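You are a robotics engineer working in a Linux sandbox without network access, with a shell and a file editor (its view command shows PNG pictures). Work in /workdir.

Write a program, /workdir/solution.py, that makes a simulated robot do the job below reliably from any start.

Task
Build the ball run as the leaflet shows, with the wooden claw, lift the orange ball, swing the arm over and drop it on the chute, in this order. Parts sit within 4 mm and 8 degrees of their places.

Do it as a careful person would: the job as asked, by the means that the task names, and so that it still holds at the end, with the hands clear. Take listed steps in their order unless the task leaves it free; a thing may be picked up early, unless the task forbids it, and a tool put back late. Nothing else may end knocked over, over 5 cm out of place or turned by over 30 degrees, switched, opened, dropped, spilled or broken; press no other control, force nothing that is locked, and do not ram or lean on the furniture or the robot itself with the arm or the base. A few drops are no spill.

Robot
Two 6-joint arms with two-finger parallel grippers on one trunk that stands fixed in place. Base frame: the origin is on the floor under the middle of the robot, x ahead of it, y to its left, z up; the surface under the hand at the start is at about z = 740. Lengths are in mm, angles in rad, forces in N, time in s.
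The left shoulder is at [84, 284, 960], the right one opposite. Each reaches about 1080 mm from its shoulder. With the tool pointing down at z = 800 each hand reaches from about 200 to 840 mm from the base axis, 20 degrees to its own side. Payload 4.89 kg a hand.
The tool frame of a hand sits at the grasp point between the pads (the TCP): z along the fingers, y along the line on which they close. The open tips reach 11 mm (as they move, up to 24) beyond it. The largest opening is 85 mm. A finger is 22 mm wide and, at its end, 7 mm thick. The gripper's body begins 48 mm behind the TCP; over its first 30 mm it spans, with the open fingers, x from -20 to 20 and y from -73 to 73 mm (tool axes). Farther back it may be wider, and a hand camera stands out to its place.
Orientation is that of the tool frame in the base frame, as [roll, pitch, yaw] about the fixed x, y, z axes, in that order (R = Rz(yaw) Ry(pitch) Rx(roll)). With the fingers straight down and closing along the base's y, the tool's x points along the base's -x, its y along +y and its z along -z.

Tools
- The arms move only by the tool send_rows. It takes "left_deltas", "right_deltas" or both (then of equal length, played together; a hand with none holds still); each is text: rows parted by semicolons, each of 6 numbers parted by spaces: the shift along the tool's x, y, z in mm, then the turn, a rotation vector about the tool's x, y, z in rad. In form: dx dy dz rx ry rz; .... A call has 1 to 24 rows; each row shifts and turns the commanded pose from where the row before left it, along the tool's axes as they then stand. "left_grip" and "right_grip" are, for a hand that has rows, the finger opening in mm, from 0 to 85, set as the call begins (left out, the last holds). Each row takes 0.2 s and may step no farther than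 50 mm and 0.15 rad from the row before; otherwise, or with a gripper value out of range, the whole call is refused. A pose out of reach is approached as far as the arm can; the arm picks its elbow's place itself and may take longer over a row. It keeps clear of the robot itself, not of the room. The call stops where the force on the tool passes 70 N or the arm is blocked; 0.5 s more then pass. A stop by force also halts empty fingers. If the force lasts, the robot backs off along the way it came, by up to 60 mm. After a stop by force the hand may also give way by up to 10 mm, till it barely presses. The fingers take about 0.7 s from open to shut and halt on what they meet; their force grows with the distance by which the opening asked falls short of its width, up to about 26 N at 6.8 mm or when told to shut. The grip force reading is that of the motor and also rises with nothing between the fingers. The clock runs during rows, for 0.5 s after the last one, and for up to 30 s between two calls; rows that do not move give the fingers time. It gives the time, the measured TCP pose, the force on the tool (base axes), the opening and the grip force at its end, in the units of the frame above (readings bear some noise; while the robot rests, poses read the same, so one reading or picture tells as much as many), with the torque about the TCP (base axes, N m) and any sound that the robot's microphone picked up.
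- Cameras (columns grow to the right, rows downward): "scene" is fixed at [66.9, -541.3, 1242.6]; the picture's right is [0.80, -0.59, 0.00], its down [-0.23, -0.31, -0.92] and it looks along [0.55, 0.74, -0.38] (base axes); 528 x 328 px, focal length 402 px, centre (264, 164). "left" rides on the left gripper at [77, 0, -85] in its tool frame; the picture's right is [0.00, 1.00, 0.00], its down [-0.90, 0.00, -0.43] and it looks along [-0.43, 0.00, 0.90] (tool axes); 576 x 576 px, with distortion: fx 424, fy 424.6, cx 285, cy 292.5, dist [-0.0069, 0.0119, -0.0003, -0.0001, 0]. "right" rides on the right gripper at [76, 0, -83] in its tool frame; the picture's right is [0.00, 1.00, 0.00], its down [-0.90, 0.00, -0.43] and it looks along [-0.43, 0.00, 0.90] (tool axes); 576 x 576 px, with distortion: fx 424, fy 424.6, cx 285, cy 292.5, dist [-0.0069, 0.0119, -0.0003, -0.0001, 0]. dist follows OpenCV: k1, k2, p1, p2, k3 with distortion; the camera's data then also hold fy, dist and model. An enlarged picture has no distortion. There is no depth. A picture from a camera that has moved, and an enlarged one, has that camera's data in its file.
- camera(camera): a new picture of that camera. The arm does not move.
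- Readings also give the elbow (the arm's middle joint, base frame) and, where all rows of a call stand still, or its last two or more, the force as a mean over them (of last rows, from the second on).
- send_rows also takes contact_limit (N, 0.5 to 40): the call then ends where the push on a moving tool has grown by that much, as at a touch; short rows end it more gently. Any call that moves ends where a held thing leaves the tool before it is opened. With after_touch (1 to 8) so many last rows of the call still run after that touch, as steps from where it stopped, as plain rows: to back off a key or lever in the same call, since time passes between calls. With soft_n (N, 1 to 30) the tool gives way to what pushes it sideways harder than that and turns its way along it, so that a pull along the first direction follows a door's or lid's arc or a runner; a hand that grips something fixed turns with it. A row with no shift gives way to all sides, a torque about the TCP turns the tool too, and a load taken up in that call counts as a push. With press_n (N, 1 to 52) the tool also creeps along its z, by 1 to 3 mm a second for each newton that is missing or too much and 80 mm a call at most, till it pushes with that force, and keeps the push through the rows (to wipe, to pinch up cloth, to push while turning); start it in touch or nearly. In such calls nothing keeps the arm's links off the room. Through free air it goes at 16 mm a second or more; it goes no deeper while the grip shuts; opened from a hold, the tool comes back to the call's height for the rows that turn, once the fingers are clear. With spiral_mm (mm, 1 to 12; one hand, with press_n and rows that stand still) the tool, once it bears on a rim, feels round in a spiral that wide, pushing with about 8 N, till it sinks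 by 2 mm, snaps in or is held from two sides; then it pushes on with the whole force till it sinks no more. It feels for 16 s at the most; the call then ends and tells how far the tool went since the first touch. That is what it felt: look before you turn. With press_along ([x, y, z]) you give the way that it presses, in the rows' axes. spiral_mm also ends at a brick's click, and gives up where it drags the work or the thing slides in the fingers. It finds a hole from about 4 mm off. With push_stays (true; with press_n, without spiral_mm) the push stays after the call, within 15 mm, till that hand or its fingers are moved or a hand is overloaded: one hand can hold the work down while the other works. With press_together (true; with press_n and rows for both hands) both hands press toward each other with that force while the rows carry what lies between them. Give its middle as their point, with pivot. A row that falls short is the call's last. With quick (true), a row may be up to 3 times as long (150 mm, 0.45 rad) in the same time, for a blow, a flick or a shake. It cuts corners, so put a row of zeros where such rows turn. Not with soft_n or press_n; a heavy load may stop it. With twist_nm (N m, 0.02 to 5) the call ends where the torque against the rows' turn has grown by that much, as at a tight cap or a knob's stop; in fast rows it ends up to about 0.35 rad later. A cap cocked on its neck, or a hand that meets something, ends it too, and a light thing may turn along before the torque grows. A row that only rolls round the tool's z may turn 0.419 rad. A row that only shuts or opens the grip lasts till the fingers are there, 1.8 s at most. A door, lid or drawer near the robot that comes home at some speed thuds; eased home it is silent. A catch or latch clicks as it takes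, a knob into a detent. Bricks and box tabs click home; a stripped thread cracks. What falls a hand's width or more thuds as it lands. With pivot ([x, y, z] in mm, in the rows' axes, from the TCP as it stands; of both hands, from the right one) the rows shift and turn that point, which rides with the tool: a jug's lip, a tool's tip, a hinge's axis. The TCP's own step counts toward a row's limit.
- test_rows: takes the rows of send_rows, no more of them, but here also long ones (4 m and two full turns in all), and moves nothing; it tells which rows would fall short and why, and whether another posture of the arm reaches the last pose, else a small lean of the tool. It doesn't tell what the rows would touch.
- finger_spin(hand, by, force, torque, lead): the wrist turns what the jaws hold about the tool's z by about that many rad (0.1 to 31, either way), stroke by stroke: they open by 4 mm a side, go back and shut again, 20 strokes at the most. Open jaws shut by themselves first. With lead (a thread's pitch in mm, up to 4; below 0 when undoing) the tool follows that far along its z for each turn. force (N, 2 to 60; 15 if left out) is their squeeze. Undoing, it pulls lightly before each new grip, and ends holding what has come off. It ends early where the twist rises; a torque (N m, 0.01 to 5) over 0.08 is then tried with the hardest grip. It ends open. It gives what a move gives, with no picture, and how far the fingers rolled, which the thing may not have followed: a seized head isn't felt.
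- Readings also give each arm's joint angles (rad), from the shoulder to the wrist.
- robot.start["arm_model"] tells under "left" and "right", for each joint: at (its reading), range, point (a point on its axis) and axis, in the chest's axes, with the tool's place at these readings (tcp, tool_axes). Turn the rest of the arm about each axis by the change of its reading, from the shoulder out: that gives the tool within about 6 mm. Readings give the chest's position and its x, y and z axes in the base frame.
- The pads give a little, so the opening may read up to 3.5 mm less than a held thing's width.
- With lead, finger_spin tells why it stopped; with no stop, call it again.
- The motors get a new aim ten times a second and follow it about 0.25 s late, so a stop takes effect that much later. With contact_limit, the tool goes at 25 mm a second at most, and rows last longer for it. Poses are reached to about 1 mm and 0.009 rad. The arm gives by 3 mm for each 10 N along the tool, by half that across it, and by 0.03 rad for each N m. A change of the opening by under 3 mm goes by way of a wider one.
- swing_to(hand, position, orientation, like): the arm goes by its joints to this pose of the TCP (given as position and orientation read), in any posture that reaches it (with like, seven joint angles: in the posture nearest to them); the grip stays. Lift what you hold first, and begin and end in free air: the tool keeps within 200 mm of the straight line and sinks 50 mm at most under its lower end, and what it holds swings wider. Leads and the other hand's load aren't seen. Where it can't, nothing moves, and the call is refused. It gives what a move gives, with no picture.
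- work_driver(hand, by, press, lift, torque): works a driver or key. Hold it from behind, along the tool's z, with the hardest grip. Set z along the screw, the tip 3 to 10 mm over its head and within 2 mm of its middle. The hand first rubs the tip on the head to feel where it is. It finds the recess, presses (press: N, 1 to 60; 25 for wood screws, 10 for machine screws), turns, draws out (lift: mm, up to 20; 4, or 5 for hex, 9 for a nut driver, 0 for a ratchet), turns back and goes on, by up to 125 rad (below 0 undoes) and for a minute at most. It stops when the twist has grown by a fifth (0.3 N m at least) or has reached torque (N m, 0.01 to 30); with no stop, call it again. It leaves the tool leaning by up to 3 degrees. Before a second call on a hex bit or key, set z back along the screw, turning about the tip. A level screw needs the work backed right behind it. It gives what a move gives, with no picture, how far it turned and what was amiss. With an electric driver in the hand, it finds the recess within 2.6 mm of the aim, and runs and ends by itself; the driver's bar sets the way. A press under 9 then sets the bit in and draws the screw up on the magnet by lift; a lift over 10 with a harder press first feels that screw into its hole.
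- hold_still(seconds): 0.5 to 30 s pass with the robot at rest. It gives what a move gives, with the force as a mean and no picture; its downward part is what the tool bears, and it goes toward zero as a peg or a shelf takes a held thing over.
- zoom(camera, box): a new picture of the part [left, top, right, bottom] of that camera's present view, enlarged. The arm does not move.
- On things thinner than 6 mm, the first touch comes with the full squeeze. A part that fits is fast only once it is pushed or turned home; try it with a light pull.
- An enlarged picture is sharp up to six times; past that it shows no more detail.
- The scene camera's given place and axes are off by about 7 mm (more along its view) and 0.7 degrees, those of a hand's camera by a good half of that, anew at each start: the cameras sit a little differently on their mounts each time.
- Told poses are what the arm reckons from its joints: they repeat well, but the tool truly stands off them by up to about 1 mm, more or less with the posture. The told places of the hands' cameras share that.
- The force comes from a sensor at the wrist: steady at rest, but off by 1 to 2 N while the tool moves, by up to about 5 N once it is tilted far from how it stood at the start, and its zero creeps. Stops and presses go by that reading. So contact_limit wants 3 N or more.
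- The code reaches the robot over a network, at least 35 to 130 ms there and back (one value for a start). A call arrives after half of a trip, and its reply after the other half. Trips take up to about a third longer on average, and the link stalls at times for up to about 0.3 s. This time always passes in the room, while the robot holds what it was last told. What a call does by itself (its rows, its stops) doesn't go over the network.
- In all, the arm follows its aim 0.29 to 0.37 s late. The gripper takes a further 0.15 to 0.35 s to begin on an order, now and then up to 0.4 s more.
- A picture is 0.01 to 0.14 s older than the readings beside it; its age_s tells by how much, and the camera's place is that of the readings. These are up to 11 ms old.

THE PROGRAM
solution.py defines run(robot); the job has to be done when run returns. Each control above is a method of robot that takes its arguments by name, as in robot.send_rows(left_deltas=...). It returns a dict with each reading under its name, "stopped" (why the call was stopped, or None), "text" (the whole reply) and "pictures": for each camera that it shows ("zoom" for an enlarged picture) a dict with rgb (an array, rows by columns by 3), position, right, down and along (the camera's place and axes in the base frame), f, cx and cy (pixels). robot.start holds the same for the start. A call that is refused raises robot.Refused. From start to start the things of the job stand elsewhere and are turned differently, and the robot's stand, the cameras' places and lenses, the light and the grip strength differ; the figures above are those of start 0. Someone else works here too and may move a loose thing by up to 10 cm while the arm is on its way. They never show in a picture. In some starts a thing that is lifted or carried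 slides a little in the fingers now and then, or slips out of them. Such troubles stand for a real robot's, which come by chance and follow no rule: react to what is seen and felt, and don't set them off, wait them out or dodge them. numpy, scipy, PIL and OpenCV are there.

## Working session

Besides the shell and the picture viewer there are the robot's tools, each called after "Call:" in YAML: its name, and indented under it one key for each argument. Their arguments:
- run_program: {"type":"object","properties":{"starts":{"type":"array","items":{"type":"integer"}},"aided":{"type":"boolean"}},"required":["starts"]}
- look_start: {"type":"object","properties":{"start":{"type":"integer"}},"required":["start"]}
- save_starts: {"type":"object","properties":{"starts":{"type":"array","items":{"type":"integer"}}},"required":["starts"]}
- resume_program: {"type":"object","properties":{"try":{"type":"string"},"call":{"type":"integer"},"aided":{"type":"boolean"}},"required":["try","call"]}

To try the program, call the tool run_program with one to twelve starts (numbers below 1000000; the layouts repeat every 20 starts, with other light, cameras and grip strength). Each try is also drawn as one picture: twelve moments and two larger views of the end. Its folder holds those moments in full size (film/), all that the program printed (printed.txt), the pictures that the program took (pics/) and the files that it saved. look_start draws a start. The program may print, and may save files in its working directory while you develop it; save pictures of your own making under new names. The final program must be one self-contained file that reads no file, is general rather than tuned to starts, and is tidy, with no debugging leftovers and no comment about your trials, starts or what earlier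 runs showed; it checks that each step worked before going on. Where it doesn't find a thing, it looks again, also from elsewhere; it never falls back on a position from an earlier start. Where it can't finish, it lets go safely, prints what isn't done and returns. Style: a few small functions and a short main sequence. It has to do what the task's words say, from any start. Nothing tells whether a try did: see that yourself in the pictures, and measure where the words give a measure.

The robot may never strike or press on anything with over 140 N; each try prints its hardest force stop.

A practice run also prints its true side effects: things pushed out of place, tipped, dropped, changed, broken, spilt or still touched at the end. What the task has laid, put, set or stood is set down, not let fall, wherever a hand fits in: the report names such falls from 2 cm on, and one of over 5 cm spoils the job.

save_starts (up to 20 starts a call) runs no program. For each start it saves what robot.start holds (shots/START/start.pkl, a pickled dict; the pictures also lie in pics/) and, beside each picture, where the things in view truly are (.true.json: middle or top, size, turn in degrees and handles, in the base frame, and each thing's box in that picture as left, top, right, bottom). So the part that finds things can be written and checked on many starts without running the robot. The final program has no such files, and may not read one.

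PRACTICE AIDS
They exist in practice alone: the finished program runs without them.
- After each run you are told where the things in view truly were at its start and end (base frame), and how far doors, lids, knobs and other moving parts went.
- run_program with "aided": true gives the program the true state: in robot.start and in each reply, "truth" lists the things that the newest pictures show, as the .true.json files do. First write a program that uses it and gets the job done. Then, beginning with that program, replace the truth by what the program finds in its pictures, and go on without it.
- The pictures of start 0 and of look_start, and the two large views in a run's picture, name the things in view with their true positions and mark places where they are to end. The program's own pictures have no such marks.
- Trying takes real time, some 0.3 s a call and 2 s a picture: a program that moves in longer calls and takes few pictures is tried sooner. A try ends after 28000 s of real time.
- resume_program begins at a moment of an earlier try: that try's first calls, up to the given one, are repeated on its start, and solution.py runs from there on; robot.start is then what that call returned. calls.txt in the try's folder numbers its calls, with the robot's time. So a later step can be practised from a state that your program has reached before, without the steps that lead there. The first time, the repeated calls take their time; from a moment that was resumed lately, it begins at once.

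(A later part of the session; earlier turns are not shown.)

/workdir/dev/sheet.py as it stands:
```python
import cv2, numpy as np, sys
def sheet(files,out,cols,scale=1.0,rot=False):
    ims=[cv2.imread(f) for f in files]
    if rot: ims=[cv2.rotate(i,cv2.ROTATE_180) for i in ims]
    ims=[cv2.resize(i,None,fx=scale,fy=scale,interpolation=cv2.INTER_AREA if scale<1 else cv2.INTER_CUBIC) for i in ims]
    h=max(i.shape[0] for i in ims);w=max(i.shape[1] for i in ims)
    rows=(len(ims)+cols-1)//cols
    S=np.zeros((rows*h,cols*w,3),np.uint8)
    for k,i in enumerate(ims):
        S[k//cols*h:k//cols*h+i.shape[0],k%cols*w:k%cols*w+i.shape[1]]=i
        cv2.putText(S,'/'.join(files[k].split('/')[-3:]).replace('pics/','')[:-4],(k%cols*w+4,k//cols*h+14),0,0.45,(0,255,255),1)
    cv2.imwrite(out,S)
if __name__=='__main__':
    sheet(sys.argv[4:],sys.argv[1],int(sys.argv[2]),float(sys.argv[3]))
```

View /tmp/a.png

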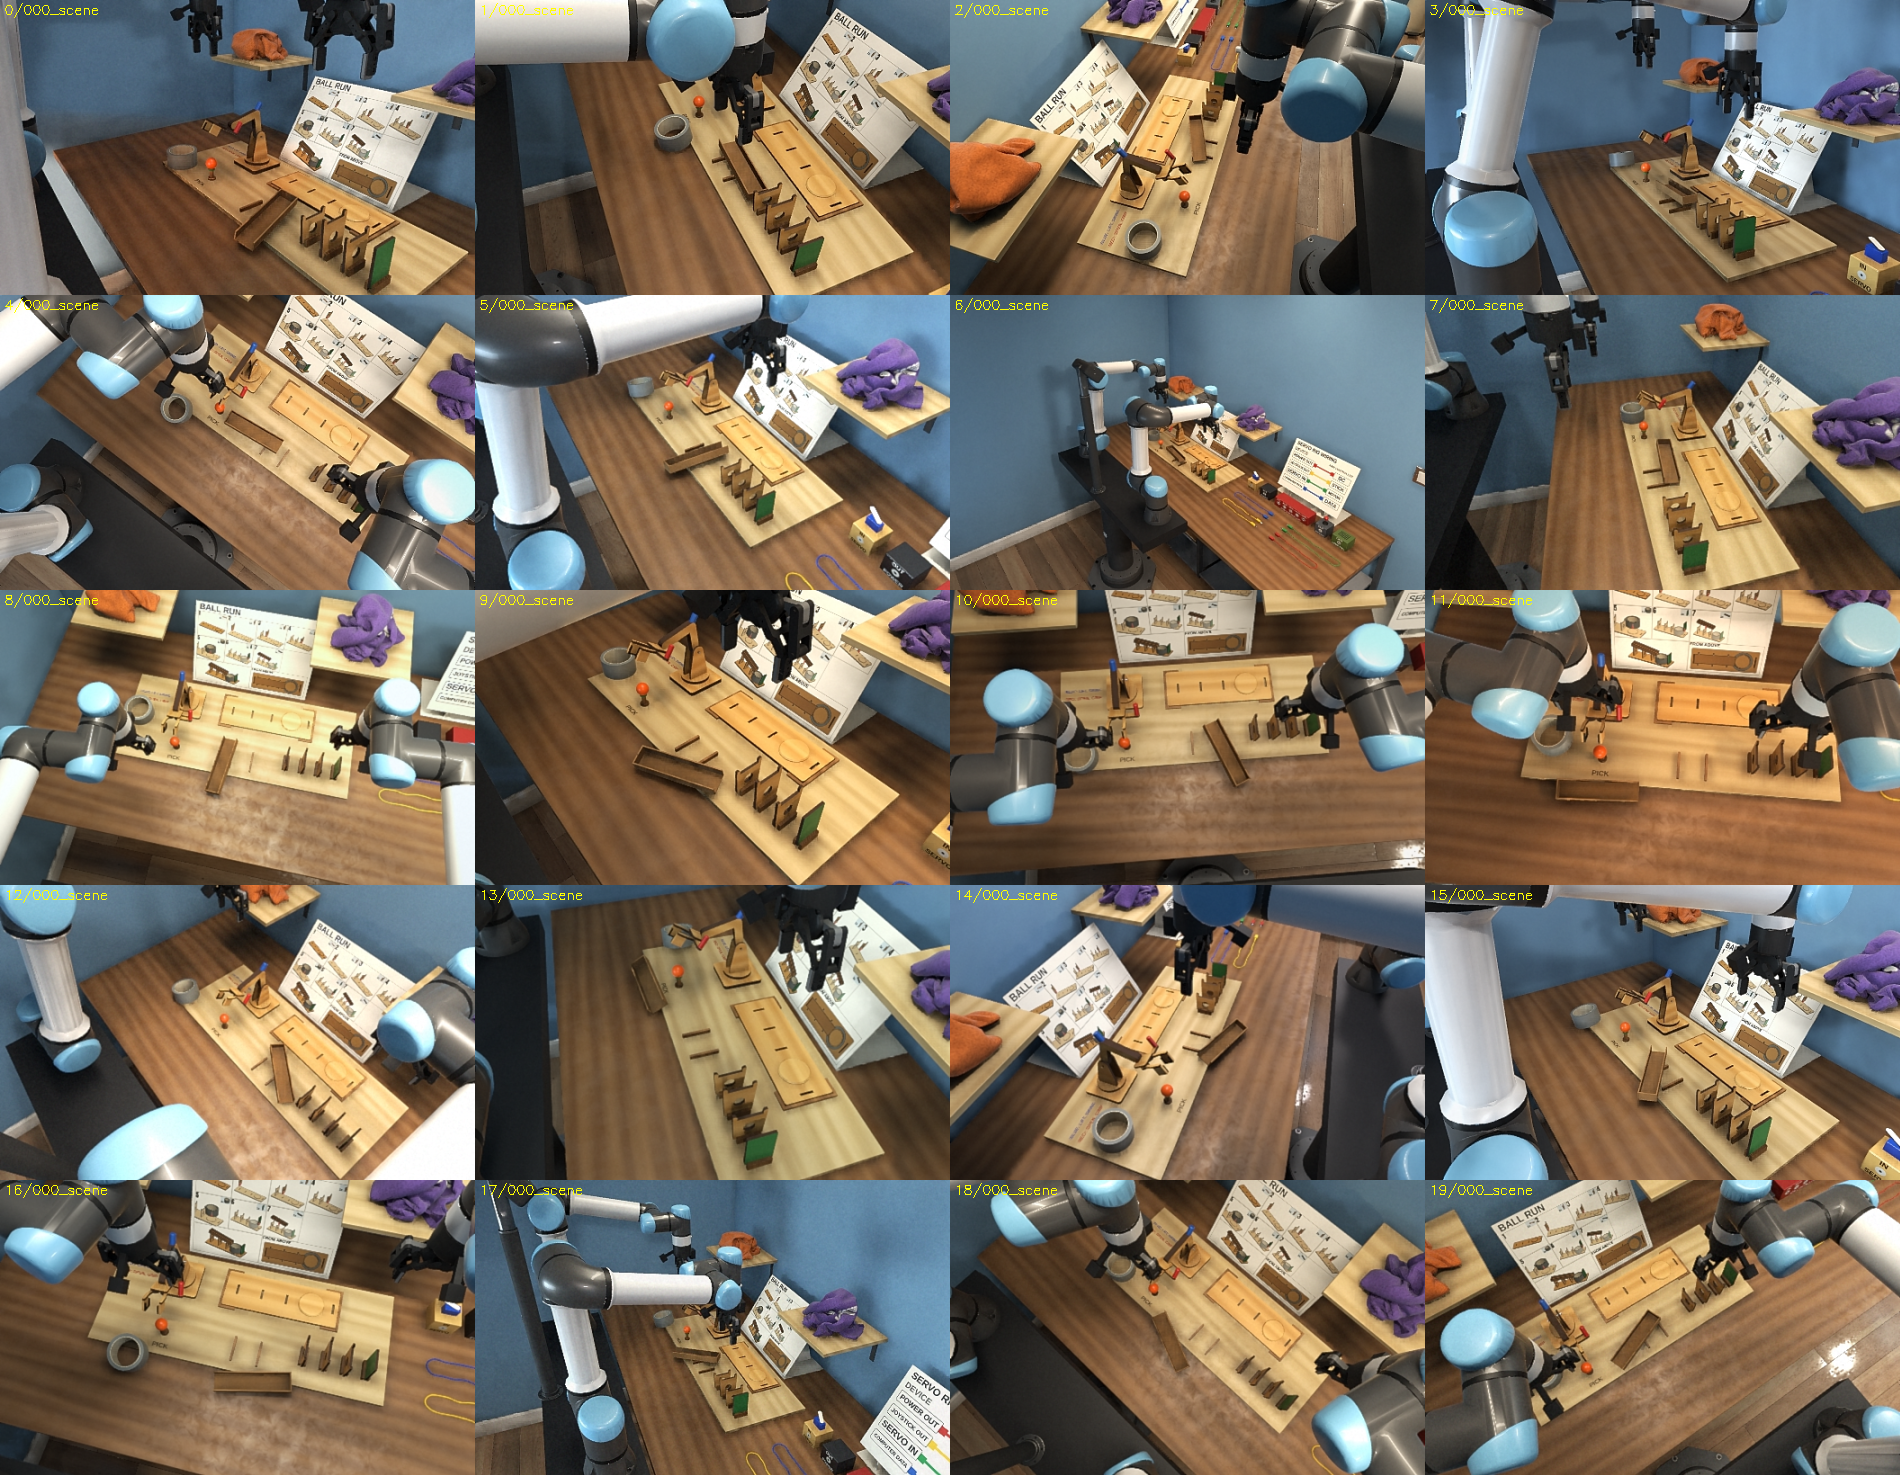

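```bash
cd /workdir; python3 - <<'E'
import json,pickle,numpy as np
names=set()
for s in range(20):
    d=pickle.load(open(f'shots/{s}/start.pkl','rb'))
    t={x['name']:x for x in json.load(open(f'shots/{s}/pics/000_scene.true.json'))['things']}
    names|=set(t)
    o=np.array(t['arm boom']['pivot']);o[2]=0
    r=lambda n: (np.array(t[n]['centre'])-o).astype(int).tolist() if n in t else None
    print(s,o[:2],'T',r('tall trestle'),'M',r('middle trestle'),'S',r('short trestle'),'B',r('green backstop'),'chute',r('long card chute'),t['long card chute']['yaw'],t['long card chute']['tilt'],'roll',r('cloth tape roll'),t['cloth tape roll']['tilt'],'plate',r('course plate'),'leaf',r('ball run leaflet'),t['arm boom']['axis'])
print(names)
t={x['name']:x for x in json.load(open(f'shots/3/pics/000_scene.true.json'))['things']}
for n in ['course plate','arm deck','ball run leaflet']: print(t[n])
for s in range(20):
    d=pickle.load(open(f'shots/{s}/start.pkl','rb'))
    print(s,[(k,p['f'],p['cx'],p['cy'],p['rgb'].shape[:2]) for k,p in d['pictures'].items()],d['pictures']['scene']['position'])
E
```

```text
0 [735. 280.] T [-155, -435, 802] M [-155, -490, 797] S [-155, -380, 793] B [-155, -545, 803] chute [-190, -276, 772] -162.0 13 roll [-189, 146, 778] 0 plate None leaf None [0.0, 1.0, 0.0]
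1 [835.  80.] T [-155, -435, 802] M [-155, -490, 797] S [-155, -380, 793] B [-155, -545, 803] chute [-155, -253, 773] 87.0 0 roll [-270, -65, 772] 10 plate [0, -290, 761] leaf None [0.0, 1.0, 0.0]
2 [835. 180.] T [-155, -435, 802] M [-155, -490, 797] S [-155, -380, 793] B [-155, -545, 803] chute [-137, -259, 773] 110.0 4 roll [-99, 146, 778] 0 plate None leaf None [0.0, 1.0, 0.0]
3 [735. 230.] T [-155, -435, 802] M [-155, -490, 797] S [-155, -380, 793] B [-155, -545, 803] chute [-139, -164, 771] 89.0 5 roll [-184, 212, 776] 15 plate [0, -290, 761] leaf [201, -194, 873] [0.0, 1.0, 0.0]
4 [735. 180.] T [-155, -435, 802] M [-155, -490, 797] S [-155, -380, 793] B [-155, -545, 803] chute [-164, -135, 772] -84.0 1 roll [-253, 117, 774] 13 plate None leaf None [0.0, 1.0, 0.0]
5 [735. 180.] T [-155, -435, 802] M [-155, -490, 797] S [-155, -380, 793] B [-155, -545, 803] chute [-198, -253, 771] -3.0 19 roll [-190, 210, 776] 16 plate [0, -290, 761] leaf None [0.0, 1.0, 0.0]
6 [685. 230.] T [-155, -435, 802] M [-155, -490, 797] S [-155, -380, 793] B [-155, -545, 803] chute [-148, -150, 773] -99.0 1 roll [-129, 161, 778] 0 plate [0, -290, 761] leaf None [0.0, 1.0, 0.0]
7 [885. 130.] T [-155, -435, 802] M [-155, -490, 797] S [-155, -380, 793] B [-155, -545, 803] chute [-124, -170, 772] -96.0 4 roll [-189, 147, 778] 0 plate None leaf None [0.0, 1.0, 0.0]
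8 [835. 280.] T [-155, -435, 802] M [-155, -490, 797] S [-155, -380, 793] B [-155, -545, 803] chute [-209, -170, 769] -6.0 13 roll [-71, 157, 778] 0 plate None leaf None [0.0, 1.0, 0.0]
9 [735. 180.] T [-155, -435, 802] M [-155, -490, 797] S [-155, -380, 793] B [-155, -545, 803] chute [-244, -252, 765] -64.0 16 roll [-141, 178, 778] 0 plate None leaf None [0.0, 1.0, 0.0]
10 [735. 230.] T [-155, -435, 802] M [-155, -490, 797] S [-155, -380, 793] B [-155, -545, 803] chute [-214, -290, 769] 23.0 11 roll [-195, 132, 778] 0 plate [0, -290, 761] leaf None [0.0, 1.0, 0.0]
11 [735. 180.] T [-155, -435, 802] M [-155, -490, 797] S [-155, -380, 793] B [-155, -545, 803] chute [-256, -1, 759] -87.0 8 roll [-127, 132, 778] 0 plate [0, -290, 761] leaf None [0.0, 1.0, 0.0]
12 [685. 180.] T [-155, -435, 802] M [-155, -490, 797] S [-155, -380, 793] B [-155, -545, 803] chute [-146, -269, 773] -125.0 0 roll [-193, 213, 775] 15 plate [0, -290, 761] leaf None [0.0, 1.0, 0.0]
13 [685. 130.] T [-155, -435, 802] M [-155, -490, 797] S [-155, -380, 793] B [-155, -545, 803] chute [-249, 22, 762] -87.0 28 roll [-120, 211, 776] 16 plate [0, -290, 761] leaf None [0.0, 1.0, 0.0]
14 [735. 280.] T [-155, -435, 802] M [-155, -490, 797] S [-155, -380, 793] B [-155, -545, 803] chute [-253, -256, 765] 70.0 19 roll [-84, 136, 778] 0 plate [0, -290, 761] leaf None [0.0, 1.0, 0.0]
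15 [685.  80.] T [-155, -435, 802] M [-155, -490, 797] S [-155, -380, 793] B [-155, -545, 803] chute [-199, -206, 773] 47.0 2 roll [-225, 188, 774] 13 plate [0, -290, 761] leaf [200, -200, 873] [0.0, 1.0, 0.0]
16 [735. 180.] T [-155, -435, 802] M [-155, -490, 797] S [-155, -380, 793] B [-155, -545, 803] chute [-254, -264, 763] 101.0 10 roll [-257, 69, 774] 12 plate None leaf None [0.0, 1.0, 0.0]
17 [685. 230.] T [-155, -435, 802] M [-155, -490, 797] S [-155, -380, 793] B [-155, -545, 803] chute [-183, -163, 770] 140.0 6 roll [-229, 188, 774] 13 plate [0, -290, 761] leaf None [0.0, 1.0, 0.0]
18 [685.  80.] T [-155, -435, 802] M [-155, -490, 797] S [-155, -380, 793] B [-155, -545, 803] chute [-255, -155, 761] 67.0 5 roll [-185, 142, 778] 0 plate None leaf None [0.0, 1.0, 0.0]
19 [785.  80.] T [-155, -435, 802] M [-155, -490, 797] S [-155, -380, 793] B [-155, -545, 803] chute [-168, -173, 772] 112.0 5 roll [-107, 114, 778] 0 plate [0, -290, 761] leaf None [0.0, 1.0, 0.0]
{'course plate', 'ball run leaflet', 'arm turret', 'purple t-shirt', 'short trestle', 'green backstop', 'arm deck', 'cloth tape roll', 'orange ball', 'middle trestle', 'long card chute', 'tall trestle', 'claw finger', 'wooden claw', 'arm boom', 'orange t-shirt'}
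{'name': 'course plate', 'centre': [735.0, -60.0, 761.0], 'size': [320.0, 110.0, 14.0], 'yaw': -90.0, 'tilt': 0, 'foot_top_z': [754.0, 768.0], 'box': [299, 201, 400, 253]}
{'name': 'arm deck', 'centre': [660.0, 30.0, 765.0], 'size': [800.0, 320.0, 49.0], 'yaw': -90.0, 'tilt': 0, 'foot_top_z': [740.0, 789.0], 'box': [206, 174, 458, 314]}
{'name': 'ball run leaflet', 'centre': [936.0, 36.0, 873.0], 'size': [420.0, 193.0, 265.0], 'yaw': -89.0, 'tilt': 0, 'foot_top_z': [740.0, 1005.0], 'box': [317, 114, 458, 240]}
0 [('scene', 401.5, 264.0, 164.0, (328, 528)), ('right', 424.0, 285.0, 292.5, (576, 576)), ('left', 424.0, 285.0, 292.5, (576, 576))] [  66.9 -541.3 1242.6]
1 [('scene', 450.6, 264.0, 164.0, (328, 528)), ('right', 424.0, 285.0, 292.5, (576, 576)), ('left', 424.0, 285.0, 292.5, (576, 576))] [ 331.7 -799.6 1500.4]
2 [('scene', 338.5, 264.0, 164.0, (328, 528)), ('right', 424.0, 285.0, 292.5, (576, 576)), ('left', 424.0, 285.0, 292.5, (576, 576))] [ 519.2  614.5 1562.5]
3 [('scene', 450.6, 264.0, 164.0, (328, 528)), ('right', 424.0, 285.0, 292.5, (576, 576)), ('left', 424.0, 285.0, 292.5, (576, 576))] [  62.1 -997.1 1264.2]
4 [('scene', 358.6, 264.0, 164.0, (328, 528)), ('right', 424.0, 285.0, 292.5, (576, 576)), ('left', 424.0, 285.0, 292.5, (576, 576))] [ 362.7  -35.4 1822.6]
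5 [('scene', 450.6, 264.0, 164.0, (328, 528)), ('right', 424.0, 285.0, 292.5, (576, 576)), ('left', 424.0, 285.0, 292.5, (576, 576))] [  99.8 -908.9 1609.9]
6 [('scene', 450.6, 264.0, 164.0, (328, 528)), ('right', 424.0, 285.0, 292.5, (576, 576)), ('left', 424.0, 285.0, 292.5, (576, 576))] [ -837.6 -1889.6  2260.7]
7 [('scene', 337.5, 264.0, 164.0, (328, 528)), ('right', 424.0, 285.0, 292.5, (576, 576)), ('left', 424.0, 285.0, 292.5, (576, 576))] [ 581.8 -777.3 1403.4]
8 [('scene', 450.6, 264.0, 164.0, (328, 528)), ('right', 424.0, 285.0, 292.5, (576, 576)), ('left', 424.0, 285.0, 292.5, (576, 576))] [ 224.5  -24.3 2084. ]
9 [('scene', 450.6, 264.0, 164.0, (328, 528)), ('right', 424.0, 285.0, 292.5, (576, 576)), ('left', 424.0, 285.0, 292.5, (576, 576))] [ 166.2 -580.7 1439. ]
10 [('scene', 400.3, 264.0, 164.0, (328, 528)), ('right', 424.0, 285.0, 292.5, (576, 576)), ('left', 424.0, 285.0, 292.5, (576, 576))] [ 323.9   75.1 1794.4]
11 [('scene', 450.6, 264.0, 164.0, (328, 528)), ('right', 424.0, 285.0, 292.5, (576, 576)), ('left', 424.0, 285.0, 292.5, (576, 576))] [ 247.8   -4.3 1740.5]
12 [('scene', 345.5, 264.0, 164.0, (328, 528)), ('right', 424.0, 285.0, 292.5, (576, 576)), ('left', 424.0, 285.0, 292.5, (576, 576))] [ 149.7 -346.9 1686.2]
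13 [('scene', 443.5, 264.0, 164.0, (328, 528)), ('right', 424.0, 285.0, 292.5, (576, 576)), ('left', 424.0, 285.0, 292.5, (576, 576))] [ 341.8 -715.6 1457.3]
14 [('scene', 359.0, 264.0, 164.0, (328, 528)), ('right', 424.0, 285.0, 292.5, (576, 576)), ('left', 424.0, 285.0, 292.5, (576, 576))] [ 345.8  720.  1503.7]
15 [('scene', 376.9, 264.0, 164.0, (328, 528)), ('right', 424.0, 285.0, 292.5, (576, 576)), ('left', 424.0, 285.0, 292.5, (576, 576))] [  96.4 -736.  1390. ]
16 [('scene', 441.0, 264.0, 164.0, (328, 528)), ('right', 424.0, 285.0, 292.5, (576, 576)), ('left', 424.0, 285.0, 292.5, (576, 576))] [ 206.6 -113.8 1755. ]
17 [('scene', 450.6, 264.0, 164.0, (328, 528)), ('right', 424.0, 285.0, 292.5, (576, 576)), ('left', 424.0, 285.0, 292.5, (576, 576))] [   42.1 -1273.4  1768.1]
18 [('scene', 358.2, 264.0, 164.0, (328, 528)), ('right', 424.0, 285.0, 292.5, (576, 576)), ('left', 424.0, 285.0, 292.5, (576, 576))] [ 330.5 -233.4 1792.7]
19 [('scene', 365.2, 264.0, 164.0, (328, 528)), ('right', 424.0, 285.0, 292.5, (576, 576)), ('left', 424.0, 285.0, 292.5, (576, 576))] [ 324.2   14.6 1748.8]
```

Call:
look_start:
  start: 9

```text
time: 0.0
left_position: [516.7, 216.4, 1088.8]
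left_orientation: [-3.142, 0.0, 3.14]
left_contact_force: [0.0, 0.0, 0.0]
left_wrist_torque: [0.0, 0.0, 0.0]
left_opening: 85.3
left_grasp_force: 0.0
left_joint angles: [0.148, -0.016, 0.0, 1.726, 1.71, 1.571, 0.145]
left_elbow: [51.9, 414.1, 1385.1]
right_position: [488.1, -275.4, 1160.4]
right_orientation: [3.141, 0.0, 3.141]
right_contact_force: [0.0, 0.0, 0.0]
right_wrist_torque: [0.0, 0.0, 0.0]
right_opening: 85.3
right_grasp_force: 0.1
right_joint angles: [0.024, -0.141, 0.0, 1.656, 1.517, 1.571, 0.024]
right_elbow: [0.1, -414.1, 1381.1]
chest position: [-0.0, 0.0, 960.0]
chest axes: [[1.0, 0.0, 0.0], [0.0, 1.0, 0.0], [0.0, 0.0, 1.0]]
pictures: runs/002_start9/pics/000_scene.png, runs/002_start9/pics/000_right.png, runs/002_start9/pics/000_left.png
```

View /workdir/runs/002_start9/pics/000_scene.png

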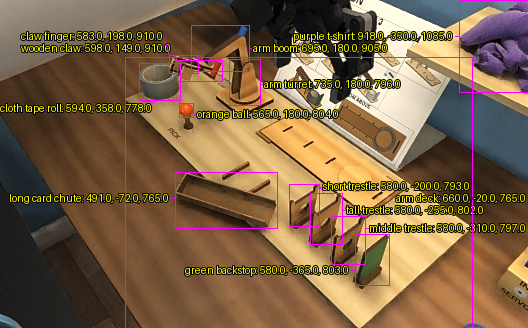

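```bash
cd /workdir; cat > dev/base.py <<'E'
import numpy as np, cv2, pickle
from scipy.spatial.transform import Rotation as Rot
DOWN=np.diag([-1.,1.,-1.])
def rz(d): return Rot.from_euler('z',d,degrees=True).as_matrix()
def ry(d): return Rot.from_euler('y',d,degrees=True).as_matrix()
def rx(d): return Rot.from_euler('x',d,degrees=True).as_matrix()
class Rig:
    def __init__(s,robot):
        s.robot=robot; s.last=robot.start; s.n=0
    def pose(s,h):
        return np.array(s.last[h+'_position'],float), Rot.from_euler('xyz',s.last[h+'_orientation']).as_matrix()
    def rows(s,p0,R0,way):
        out=[]
        for p,R in way:
            out.append(' '.join('%.4f'%v for v in np.r_[R0.T@(p-p0),Rot.from_matrix(R0.T@R).as_rotvec()]))
            p0,R0=p,R
        return '; '.join(out)
    def line(s,p0,R0,p,R,step=45,turn=0.14):
        w=Rot.from_matrix(R0.T@R).as_rotvec()
        n=int(max(1,np.ceil(np.linalg.norm(p-p0)/step),np.ceil(np.linalg.norm(w)/turn)))
        return [(p0+(p-p0)*k/n,R0@Rot.from_rotvec(w*k/n).as_matrix()) for k in range(1,n+1)]
    def move(s,h,p=None,R=None,grip=None,step=45,turn=0.14,**kw):
        p0,R0=s.pose(h)
        p=p0 if p is None else np.array(p,float); R=R0 if R is None else R
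        way=s.line(p0,R0,p,R,step,turn)
        while way:
            a={h+'_deltas':s.rows(*s.pose(h),way[:24])}; way=way[24:]
            if grip is not None: a[h+'_grip']=grip
            s.last=s.robot.send_rows(**a,**kw)
            if s.last['stopped']: break
        q,Q=s.pose(h)
        print(h,'t',s.last['time'],'to',np.round(p,1),'err',np.round(q-p,1),np.round(Rot.from_matrix(Q@R.T).as_rotvec(),3),'F',s.last[h+'_contact_force'],'T',s.last[h+'_wrist_torque'],'open',s.last[h+'_opening'],s.last[h+'_grasp_force'],s.last['stopped'],list(s.last['pictures']))
        return s.last
    def cam(s,h,eye,at,up=(0,0,1)):
        a=np.array(at,float)-eye;a/=np.linalg.norm(a)
        d=np.array(up,float);d-=a*(d@a);d/=np.linalg.norm(d)
        r=np.cross(d,a)
        C=np.c_[r,d,a]; T=np.c_[[0,1,0],[-.9026,0,-.4305],[-.4305,0,.9026]]
        R=Rot.from_matrix(C@T.T).as_matrix()
        return s.move(h,np.array(eye)-R@[77,0,-85],R)
E
cat > dev/e1.py <<'E'
def run(robot):
    g=Rig(robot); O=np.array([735,280,0.])
    r=g.move('right',[534,-100,1145])
    print(r['text']); print(r.keys())
    g.cam('right',O+[-170,-200,1150],O+[200,-200,873])
    robot.camera(camera='right')
    for box in [(80,140,500,440),(90,150,290,300),(280,150,480,300),(90,270,290,420),(280,270,480,420)]:
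        robot.zoom(camera='right',box=list(box))
    for i in range(4):
        for j in range(3):
            robot.zoom(camera='right',box=[90+95*i-10,165+75*j-15,90+95*i+105,165+75*j+100])
    g.cam('right',O+[-250,-700,980],O+[-155,-460,800])
    robot.camera(camera='right')
    robot.zoom(camera='right',box=[150,150,430,430])
    g.cam('left',O+[-100,280,1000],O+[-80,0,860])
    robot.camera(camera='left')
    robot.zoom(camera='left',box=[120,120,460,460])
    g.cam('left',O+[-350,0,1050],O+[-100,0,880])
    robot.camera(camera='left')
    robot.zoom(camera='left',box=[170,170,410,410])
    g.cam('left',O+[-200,100,1150],O+[-20,80,760])
    robot.camera(camera='left')
E
cat dev/base.py dev/e1.py > solution.py
```

```text
(no output)
```

Call:
run_program:
  starts: [0]
  aided: true

```text
start 0: the program ran to its end; ended at 16 s after 31 calls; force stops 0; side effects: none; picture: runs/003_start0/film.png
truly, at the start (base frame, mm): tall trestle middle [580.0, -155.0, 802.0], turned 0.0 degrees; middle trestle middle [580.0, -210.0, 797.0], turned 0.0 degrees; short trestle middle [580.0, -100.0, 793.0], turned 0.0 degrees; long card chute middle [545.0, 4.0, 772.0], turned -162.0 degrees; cloth tape roll middle [546.0, 426.0, 778.0], turned 159.0 degrees; green backstop middle [580.0, -265.0, 803.0], turned 0.0 degrees; wooden claw middle [598.0, 249.0, 910.0], turned to 0.0 degrees (shut 0.0, open 22.0); orange ball middle [565.0, 280.0, 804.0], turned 90.0 degrees; claw finger middle [583.0, 298.0, 910.0], turned to 0.0 degrees (shut 0.0, open 22.0); arm boom middle [695.0, 280.0, 905.0], turned to 34.8 degrees (shut 0.0, open 35.0); orange t-shirt middle [912.0, 501.0, 1085.0], its own corners (two of the hem, then the upper outer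 ends) [[885.0, 543.0, 1051.0], [922.0, 504.0, 1051.0], [888.0, 392.0, 1051.0], [878.0, 470.0, 1051.0]], the middle of its top edge [897.0, 479.0, 1120.0], 16% lying open; arm turret middle [735.0, 280.0, 796.0], turned to 0.0 degrees (shut 0.0, open 90.0); purple t-shirt middle [918.0, -250.0, 1085.0], its own corners (two of the hem, then the upper outer ends) [[969.0, -261.0, 1052.0], [963.0, -224.0, 1051.0], [891.0, -191.0, 1051.0], [924.0, -362.0, 1057.0]], the middle of its top edge [869.0, -263.0, 1051.0], 17% lying open
truly, at the end (base frame, mm): tall trestle middle [580.0, -155.0, 802.0], turned 0.0 degrees; middle trestle middle [580.0, -210.0, 797.0], turned 0.0 degrees; short trestle middle [580.0, -100.0, 793.0], turned 0.0 degrees; long card chute middle [545.0, 4.0, 772.0], turned -162.0 degrees; cloth tape roll middle [546.0, 426.0, 778.0], turned 159.0 degrees; green backstop middle [580.0, -265.0, 803.0], turned 0.0 degrees; wooden claw middle [598.0, 249.0, 910.0], turned to 0.0 degrees (shut 0.0, open 22.0); orange ball middle [565.0, 280.0, 804.0], turned 90.0 degrees; claw finger middle [583.0, 298.0, 910.0], turned to 0.0 degrees (shut 0.0, open 22.0); arm boom middle [695.0, 280.0, 905.0], turned to 34.8 degrees (shut 0.0, open 35.0); arm turret middle [735.0, 280.0, 796.0], turned to 0.0 degrees (shut 0.0, open 90.0); orange t-shirt middle [912.0, 501.0, 1085.0], its own corners (two of the hem, then the upper outer ends) [[885.0, 543.0, 1051.0], [922.0, 504.0, 1051.0], [888.0, 392.0, 1051.0], [878.0, 470.0, 1051.0]], the middle of its top edge [897.0, 479.0, 1120.0], 16% lying open; course plate middle [735.0, -10.0, 761.0], turned -90.0 degrees; arm deck middle [660.0, 80.0, 765.0], turned -90.0 degrees
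truly, parts that move: wooden claw turns from 0 (shut) to 22 (open) degrees: 0 at the start, 0 to 0 on the way, 0 at the end; claw finger turns from 0 (shut) to 22 (open) degrees: 0 at the start, 0 to 0 on the way, 0 at the end; arm boom turns from 0 (shut) to 35 (open) degrees: 34.8 at the start, 34.8 to 34.8 on the way, 34.8 at the end; arm turret turns from 0 (shut) to 90 (open) degrees: 0 at the start, 0 to 0 on the way, 0 at the end
right t 1.1 to [ 534. -100. 1145.] err [ 0.1 -0.2  0.1] [-0.004 -0.     0.   ] F [0.2, -0.8, -0.3] T [0.08, 0.02, -0.01] open 85.2 0.1 None []
time: 1.1
left_position: [617.2, 380.2, 1108.9]
left_orientation: [3.141, 0.002, -3.141]
left_contact_force: [0.5, 0.1, -0.2]
left_wrist_torque: [-0.02, 0.07, -0.01]
left_opening: 85.2
left_grasp_force: 0.0
left_joint angles: [-0.171, 0.12, 0.0, 1.531, 1.653, 1.569, -0.171]
left_elbow: [110.8, 422.1, 1381.9]
right_position: [534.1, -100.2, 1145.1]
right_orientation: [-3.138, 0.0, -3.141]
right_contact_force: [0.2, -0.8, -0.3]
right_wrist_torque: [0.08, 0.02, -0.01]
right_opening: 85.2
right_grasp_force: 0.1
right_joint angles: [0.358, 0.152, 0.0, 1.4, 1.552, 1.574, 0.358]
right_elbow: [118.0, -391.0, 1380.1]
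right joints allow a turn about the tool's z of: [2.618, -3.316]
chest position: [0.0, -0.0, 960.2]
chest axes: [[1.0, 0.0, 0.0], [0.0, 1.0, 0.0001], [0.0, -0.0001, 1.0]]
dict_keys(['stopped', 'text', 'time', 'left_position', 'left_orientation', 'left_contact_force', 'left_wrist_torque', 'left_opening', 'left_grasp_force', 'left_joint angles', 'left_elbow', 'right_position', 'right_orientation', 'right_contact_force', 'right_wrist_torque', 'right_opening', 'right_grasp_force', 'right_joint angles', 'right_elbow', "right joints allow a turn about the tool's z of", 'chest position', 'chest axes', 'truth', 'pictures'])
right t 3.0 to [ 672.7   80.  1110.5] err [-0.2  0.   0.8] [ 0.001  0.003 -0.005] F [0.3, -0.9, 0.4] T [0.18, 0.07, 0.04] open 85.2 0.0 None []
right t 7.5 to [ 525.1 -318.7  944.1] err [ 2.4 -0.6 -1.5] [ 0.005 -0.01   0.002] F [-0.8, -0.1, -0.9] T [0.07, -0.13, -0.06] open 85.2 0.1 None []
left t 10.8 to [643.1 447.3 980.4] err [-0.6 -0.3  0.5] [-0.002 -0.003  0.001] F [0.4, 1.0, 0.4] T [-0.06, 0.06, -0.07] open 85.2 0.1 None []
left t 14.0 to [ 494.4  280.  1015.4] err [-0.1  0.7 -0. ] [ 0.003  0.004 -0.002] F [3.2, 2.0, 0.5] T [-0.24, 0.44, -0.17] open 85.2 0.1 None []
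left t 15.7 to [ 610.7  371.6 1064.2] err [ 0.4 -0.4 -0. ] [-0.004 -0.003 -0.003] F [-0.4, -0.1, 0.1] T [0.01, -0.07, -0.02] open 85.2 0.0 None []
```

```bash
cd /workdir; ls runs/003_start0 runs/003_start0/pics runs/003_start0/film; cat runs/003_start0/calls.txt | cut -c1-200; cat runs/003_start0/pics/*4_zoom.json | head -3
```

```text
runs/003_start0:
calls.txt
film
film.png
pics
printed.txt
solution.py

runs/003_start0/film:
00_0s.png
01_0s.png
02_8s.png
03_8s.png
04_8s.png
05_8s.png
06_14s.png
07_14s.png
08_14s.png
09_14s.png
10_16s.png
11_16s.png

runs/003_start0/pics:
000_left.json
000_left.png
000_right.json
000_right.png
000_scene.json
000_scene.png
003_right.json
003_right.png
004_zoom.json
004_zoom.png
005_zoom.json
005_zoom.png
006_zoom.json
006_zoom.png
007_zoom.json
007_zoom.png
008_zoom.json
008_zoom.png
009_zoom.json
009_zoom.png
010_zoom.json
010_zoom.png
011_zoom.json
011_zoom.png
012_zoom.json
012_zoom.png
013_zoom.json
013_zoom.png
014_zoom.json
014_zoom.png
015_zoom.json
015_zoom.png
016_zoom.json
016_zoom.png
017_zoom.json
017_zoom.png
018_zoom.json
018_zoom.png
019_zoom.json
019_zoom.png
020_zoom.json
020_zoom.png
023_right.json
023_right.png
024_zoom.json
024_zoom.png
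026_left.json
026_left.png
027_zoom.json
027_zoom.png
030_left.json
030_left.png
031_zoom.json
031_zoom.png
033_left.json
033_left.png
1 1.1 s send_rows
2 3.0 s send_rows
3 3.1 s camera
4 3.2 s zoom
5 3.3 s zoom
6 3.4 s zoom
7 3.5 s zoom
8 3.5 s zoom
9 3.6 s zoom
10 3.7 s zoom
11 3.8 s zoom
12 3.9 s zoom
13 4.0 s zoom
14 4.1 s zoom
15 4.2 s zoom
16 4.2 s zoom
17 4.3 s zoom
18 4.4 s zoom
19 4.5 s zoom
20 4.6 s zoom
21 7.5 s send_rows
22 7.6 s camera
23 7.7 s zoom
24 10.8 s send_rows
25 10.9 s camera
26 11.0 s zoom
27 14.0 s send_rows
28 14.1 s camera
29 14.2 s zoom
30 15.7 s send_rows
31 15.8 s camera
{"position": [566.2, 81.0, 1149.5], "right": [0.005, 1.0, 0.0032], "down": [0.6011, -0.0056, 0.7992], "along": [0.7992, -0.0021, -0.6011], "f": 580.8, "cx": 281.0, "cy": 291.2, "age_s": 0.039}{"position": [566.2, 80.5, 1149.5], "right": [0.0047, 1.0, 0.004], "down": [0.6, -0.006, 0.7999], "along": [0.8, -0.0014, -0.6], "f": 2122.4, "cx": 550.9, "cy": -37.3, "age_s": 0.028}{"position": [487.8, -418.7, 977.1], "right": [-0.9302, 0.3673, -0.0057], "down": [0.2045, 0.5309, 0.8224], "along": [0.3051, 0.7637, -0.5689], "f": 871.5, "cx": 277.6, "cy": 292.9, "age_s": 0.017}
```

View /workdir/runs/003_start0/film.png

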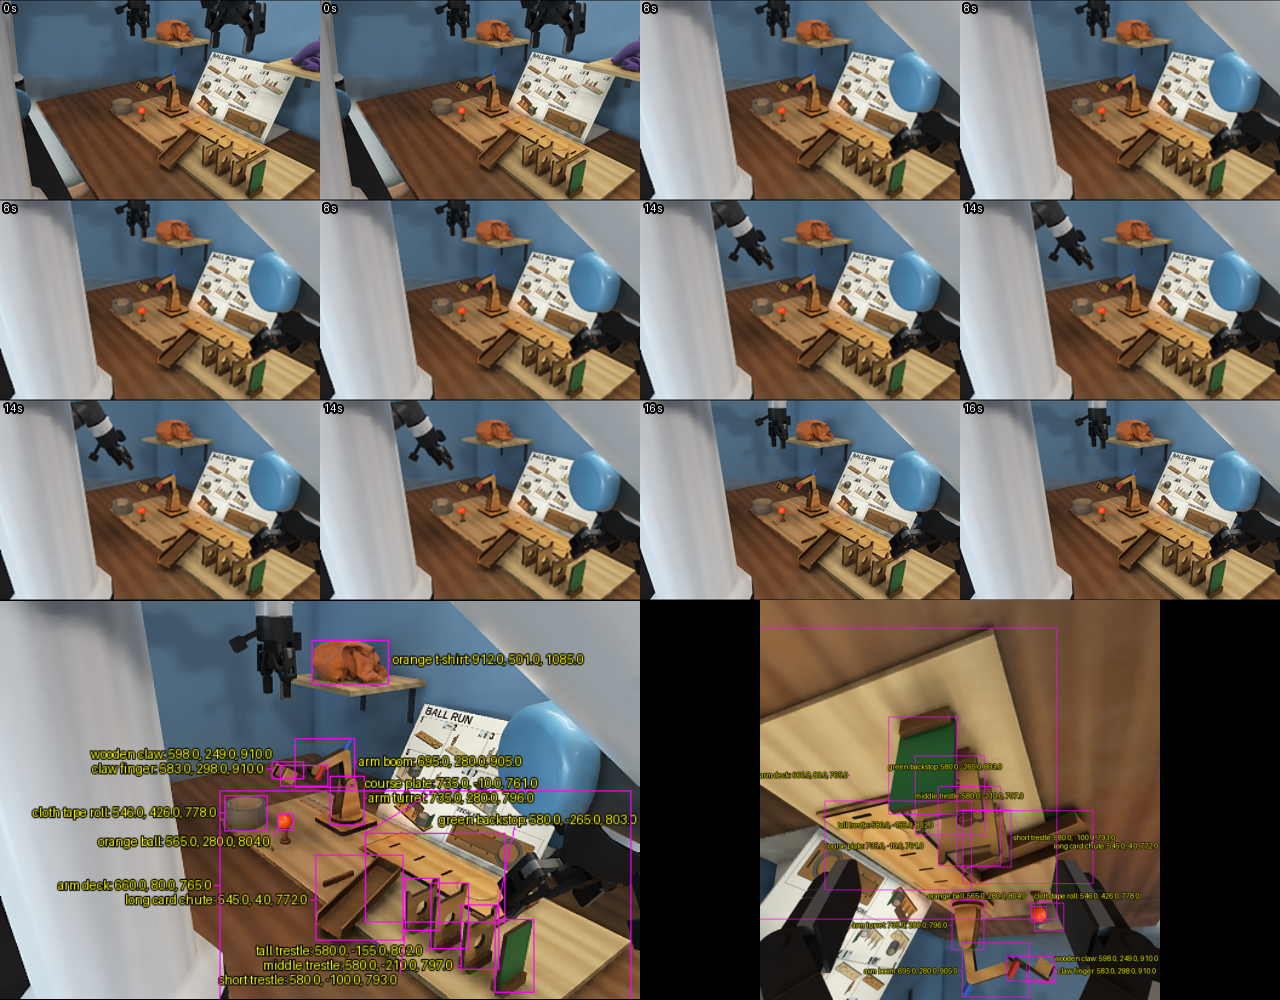

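```bash
cd /workdir; cat > dev/v.py <<'E'
import sys; sys.path.insert(0,'/workdir/dev')
from sheet import sheet
sheet(sys.argv[4:],sys.argv[1],int(sys.argv[2]),float(sys.argv[3]),rot=True)
E
P=runs/003_start0/pics; python3 dev/v.py /tmp/a.png 2 1.5 $P/003_right.png $P/004_zoom.png;  python3 dev/v.py /tmp/b.png 2 1.5 $P/008_zoom.png $P/007_zoom.png $P/006_zoom.png $P/005_zoom.png; python3 dev/v.py /tmp/c.png 3 1.1 $P/023_right.png $P/024_zoom.png $P/026_left.png $P/027_zoom.png $P/031_zoom.png $P/033_left.png
```

```text
(no output)
```

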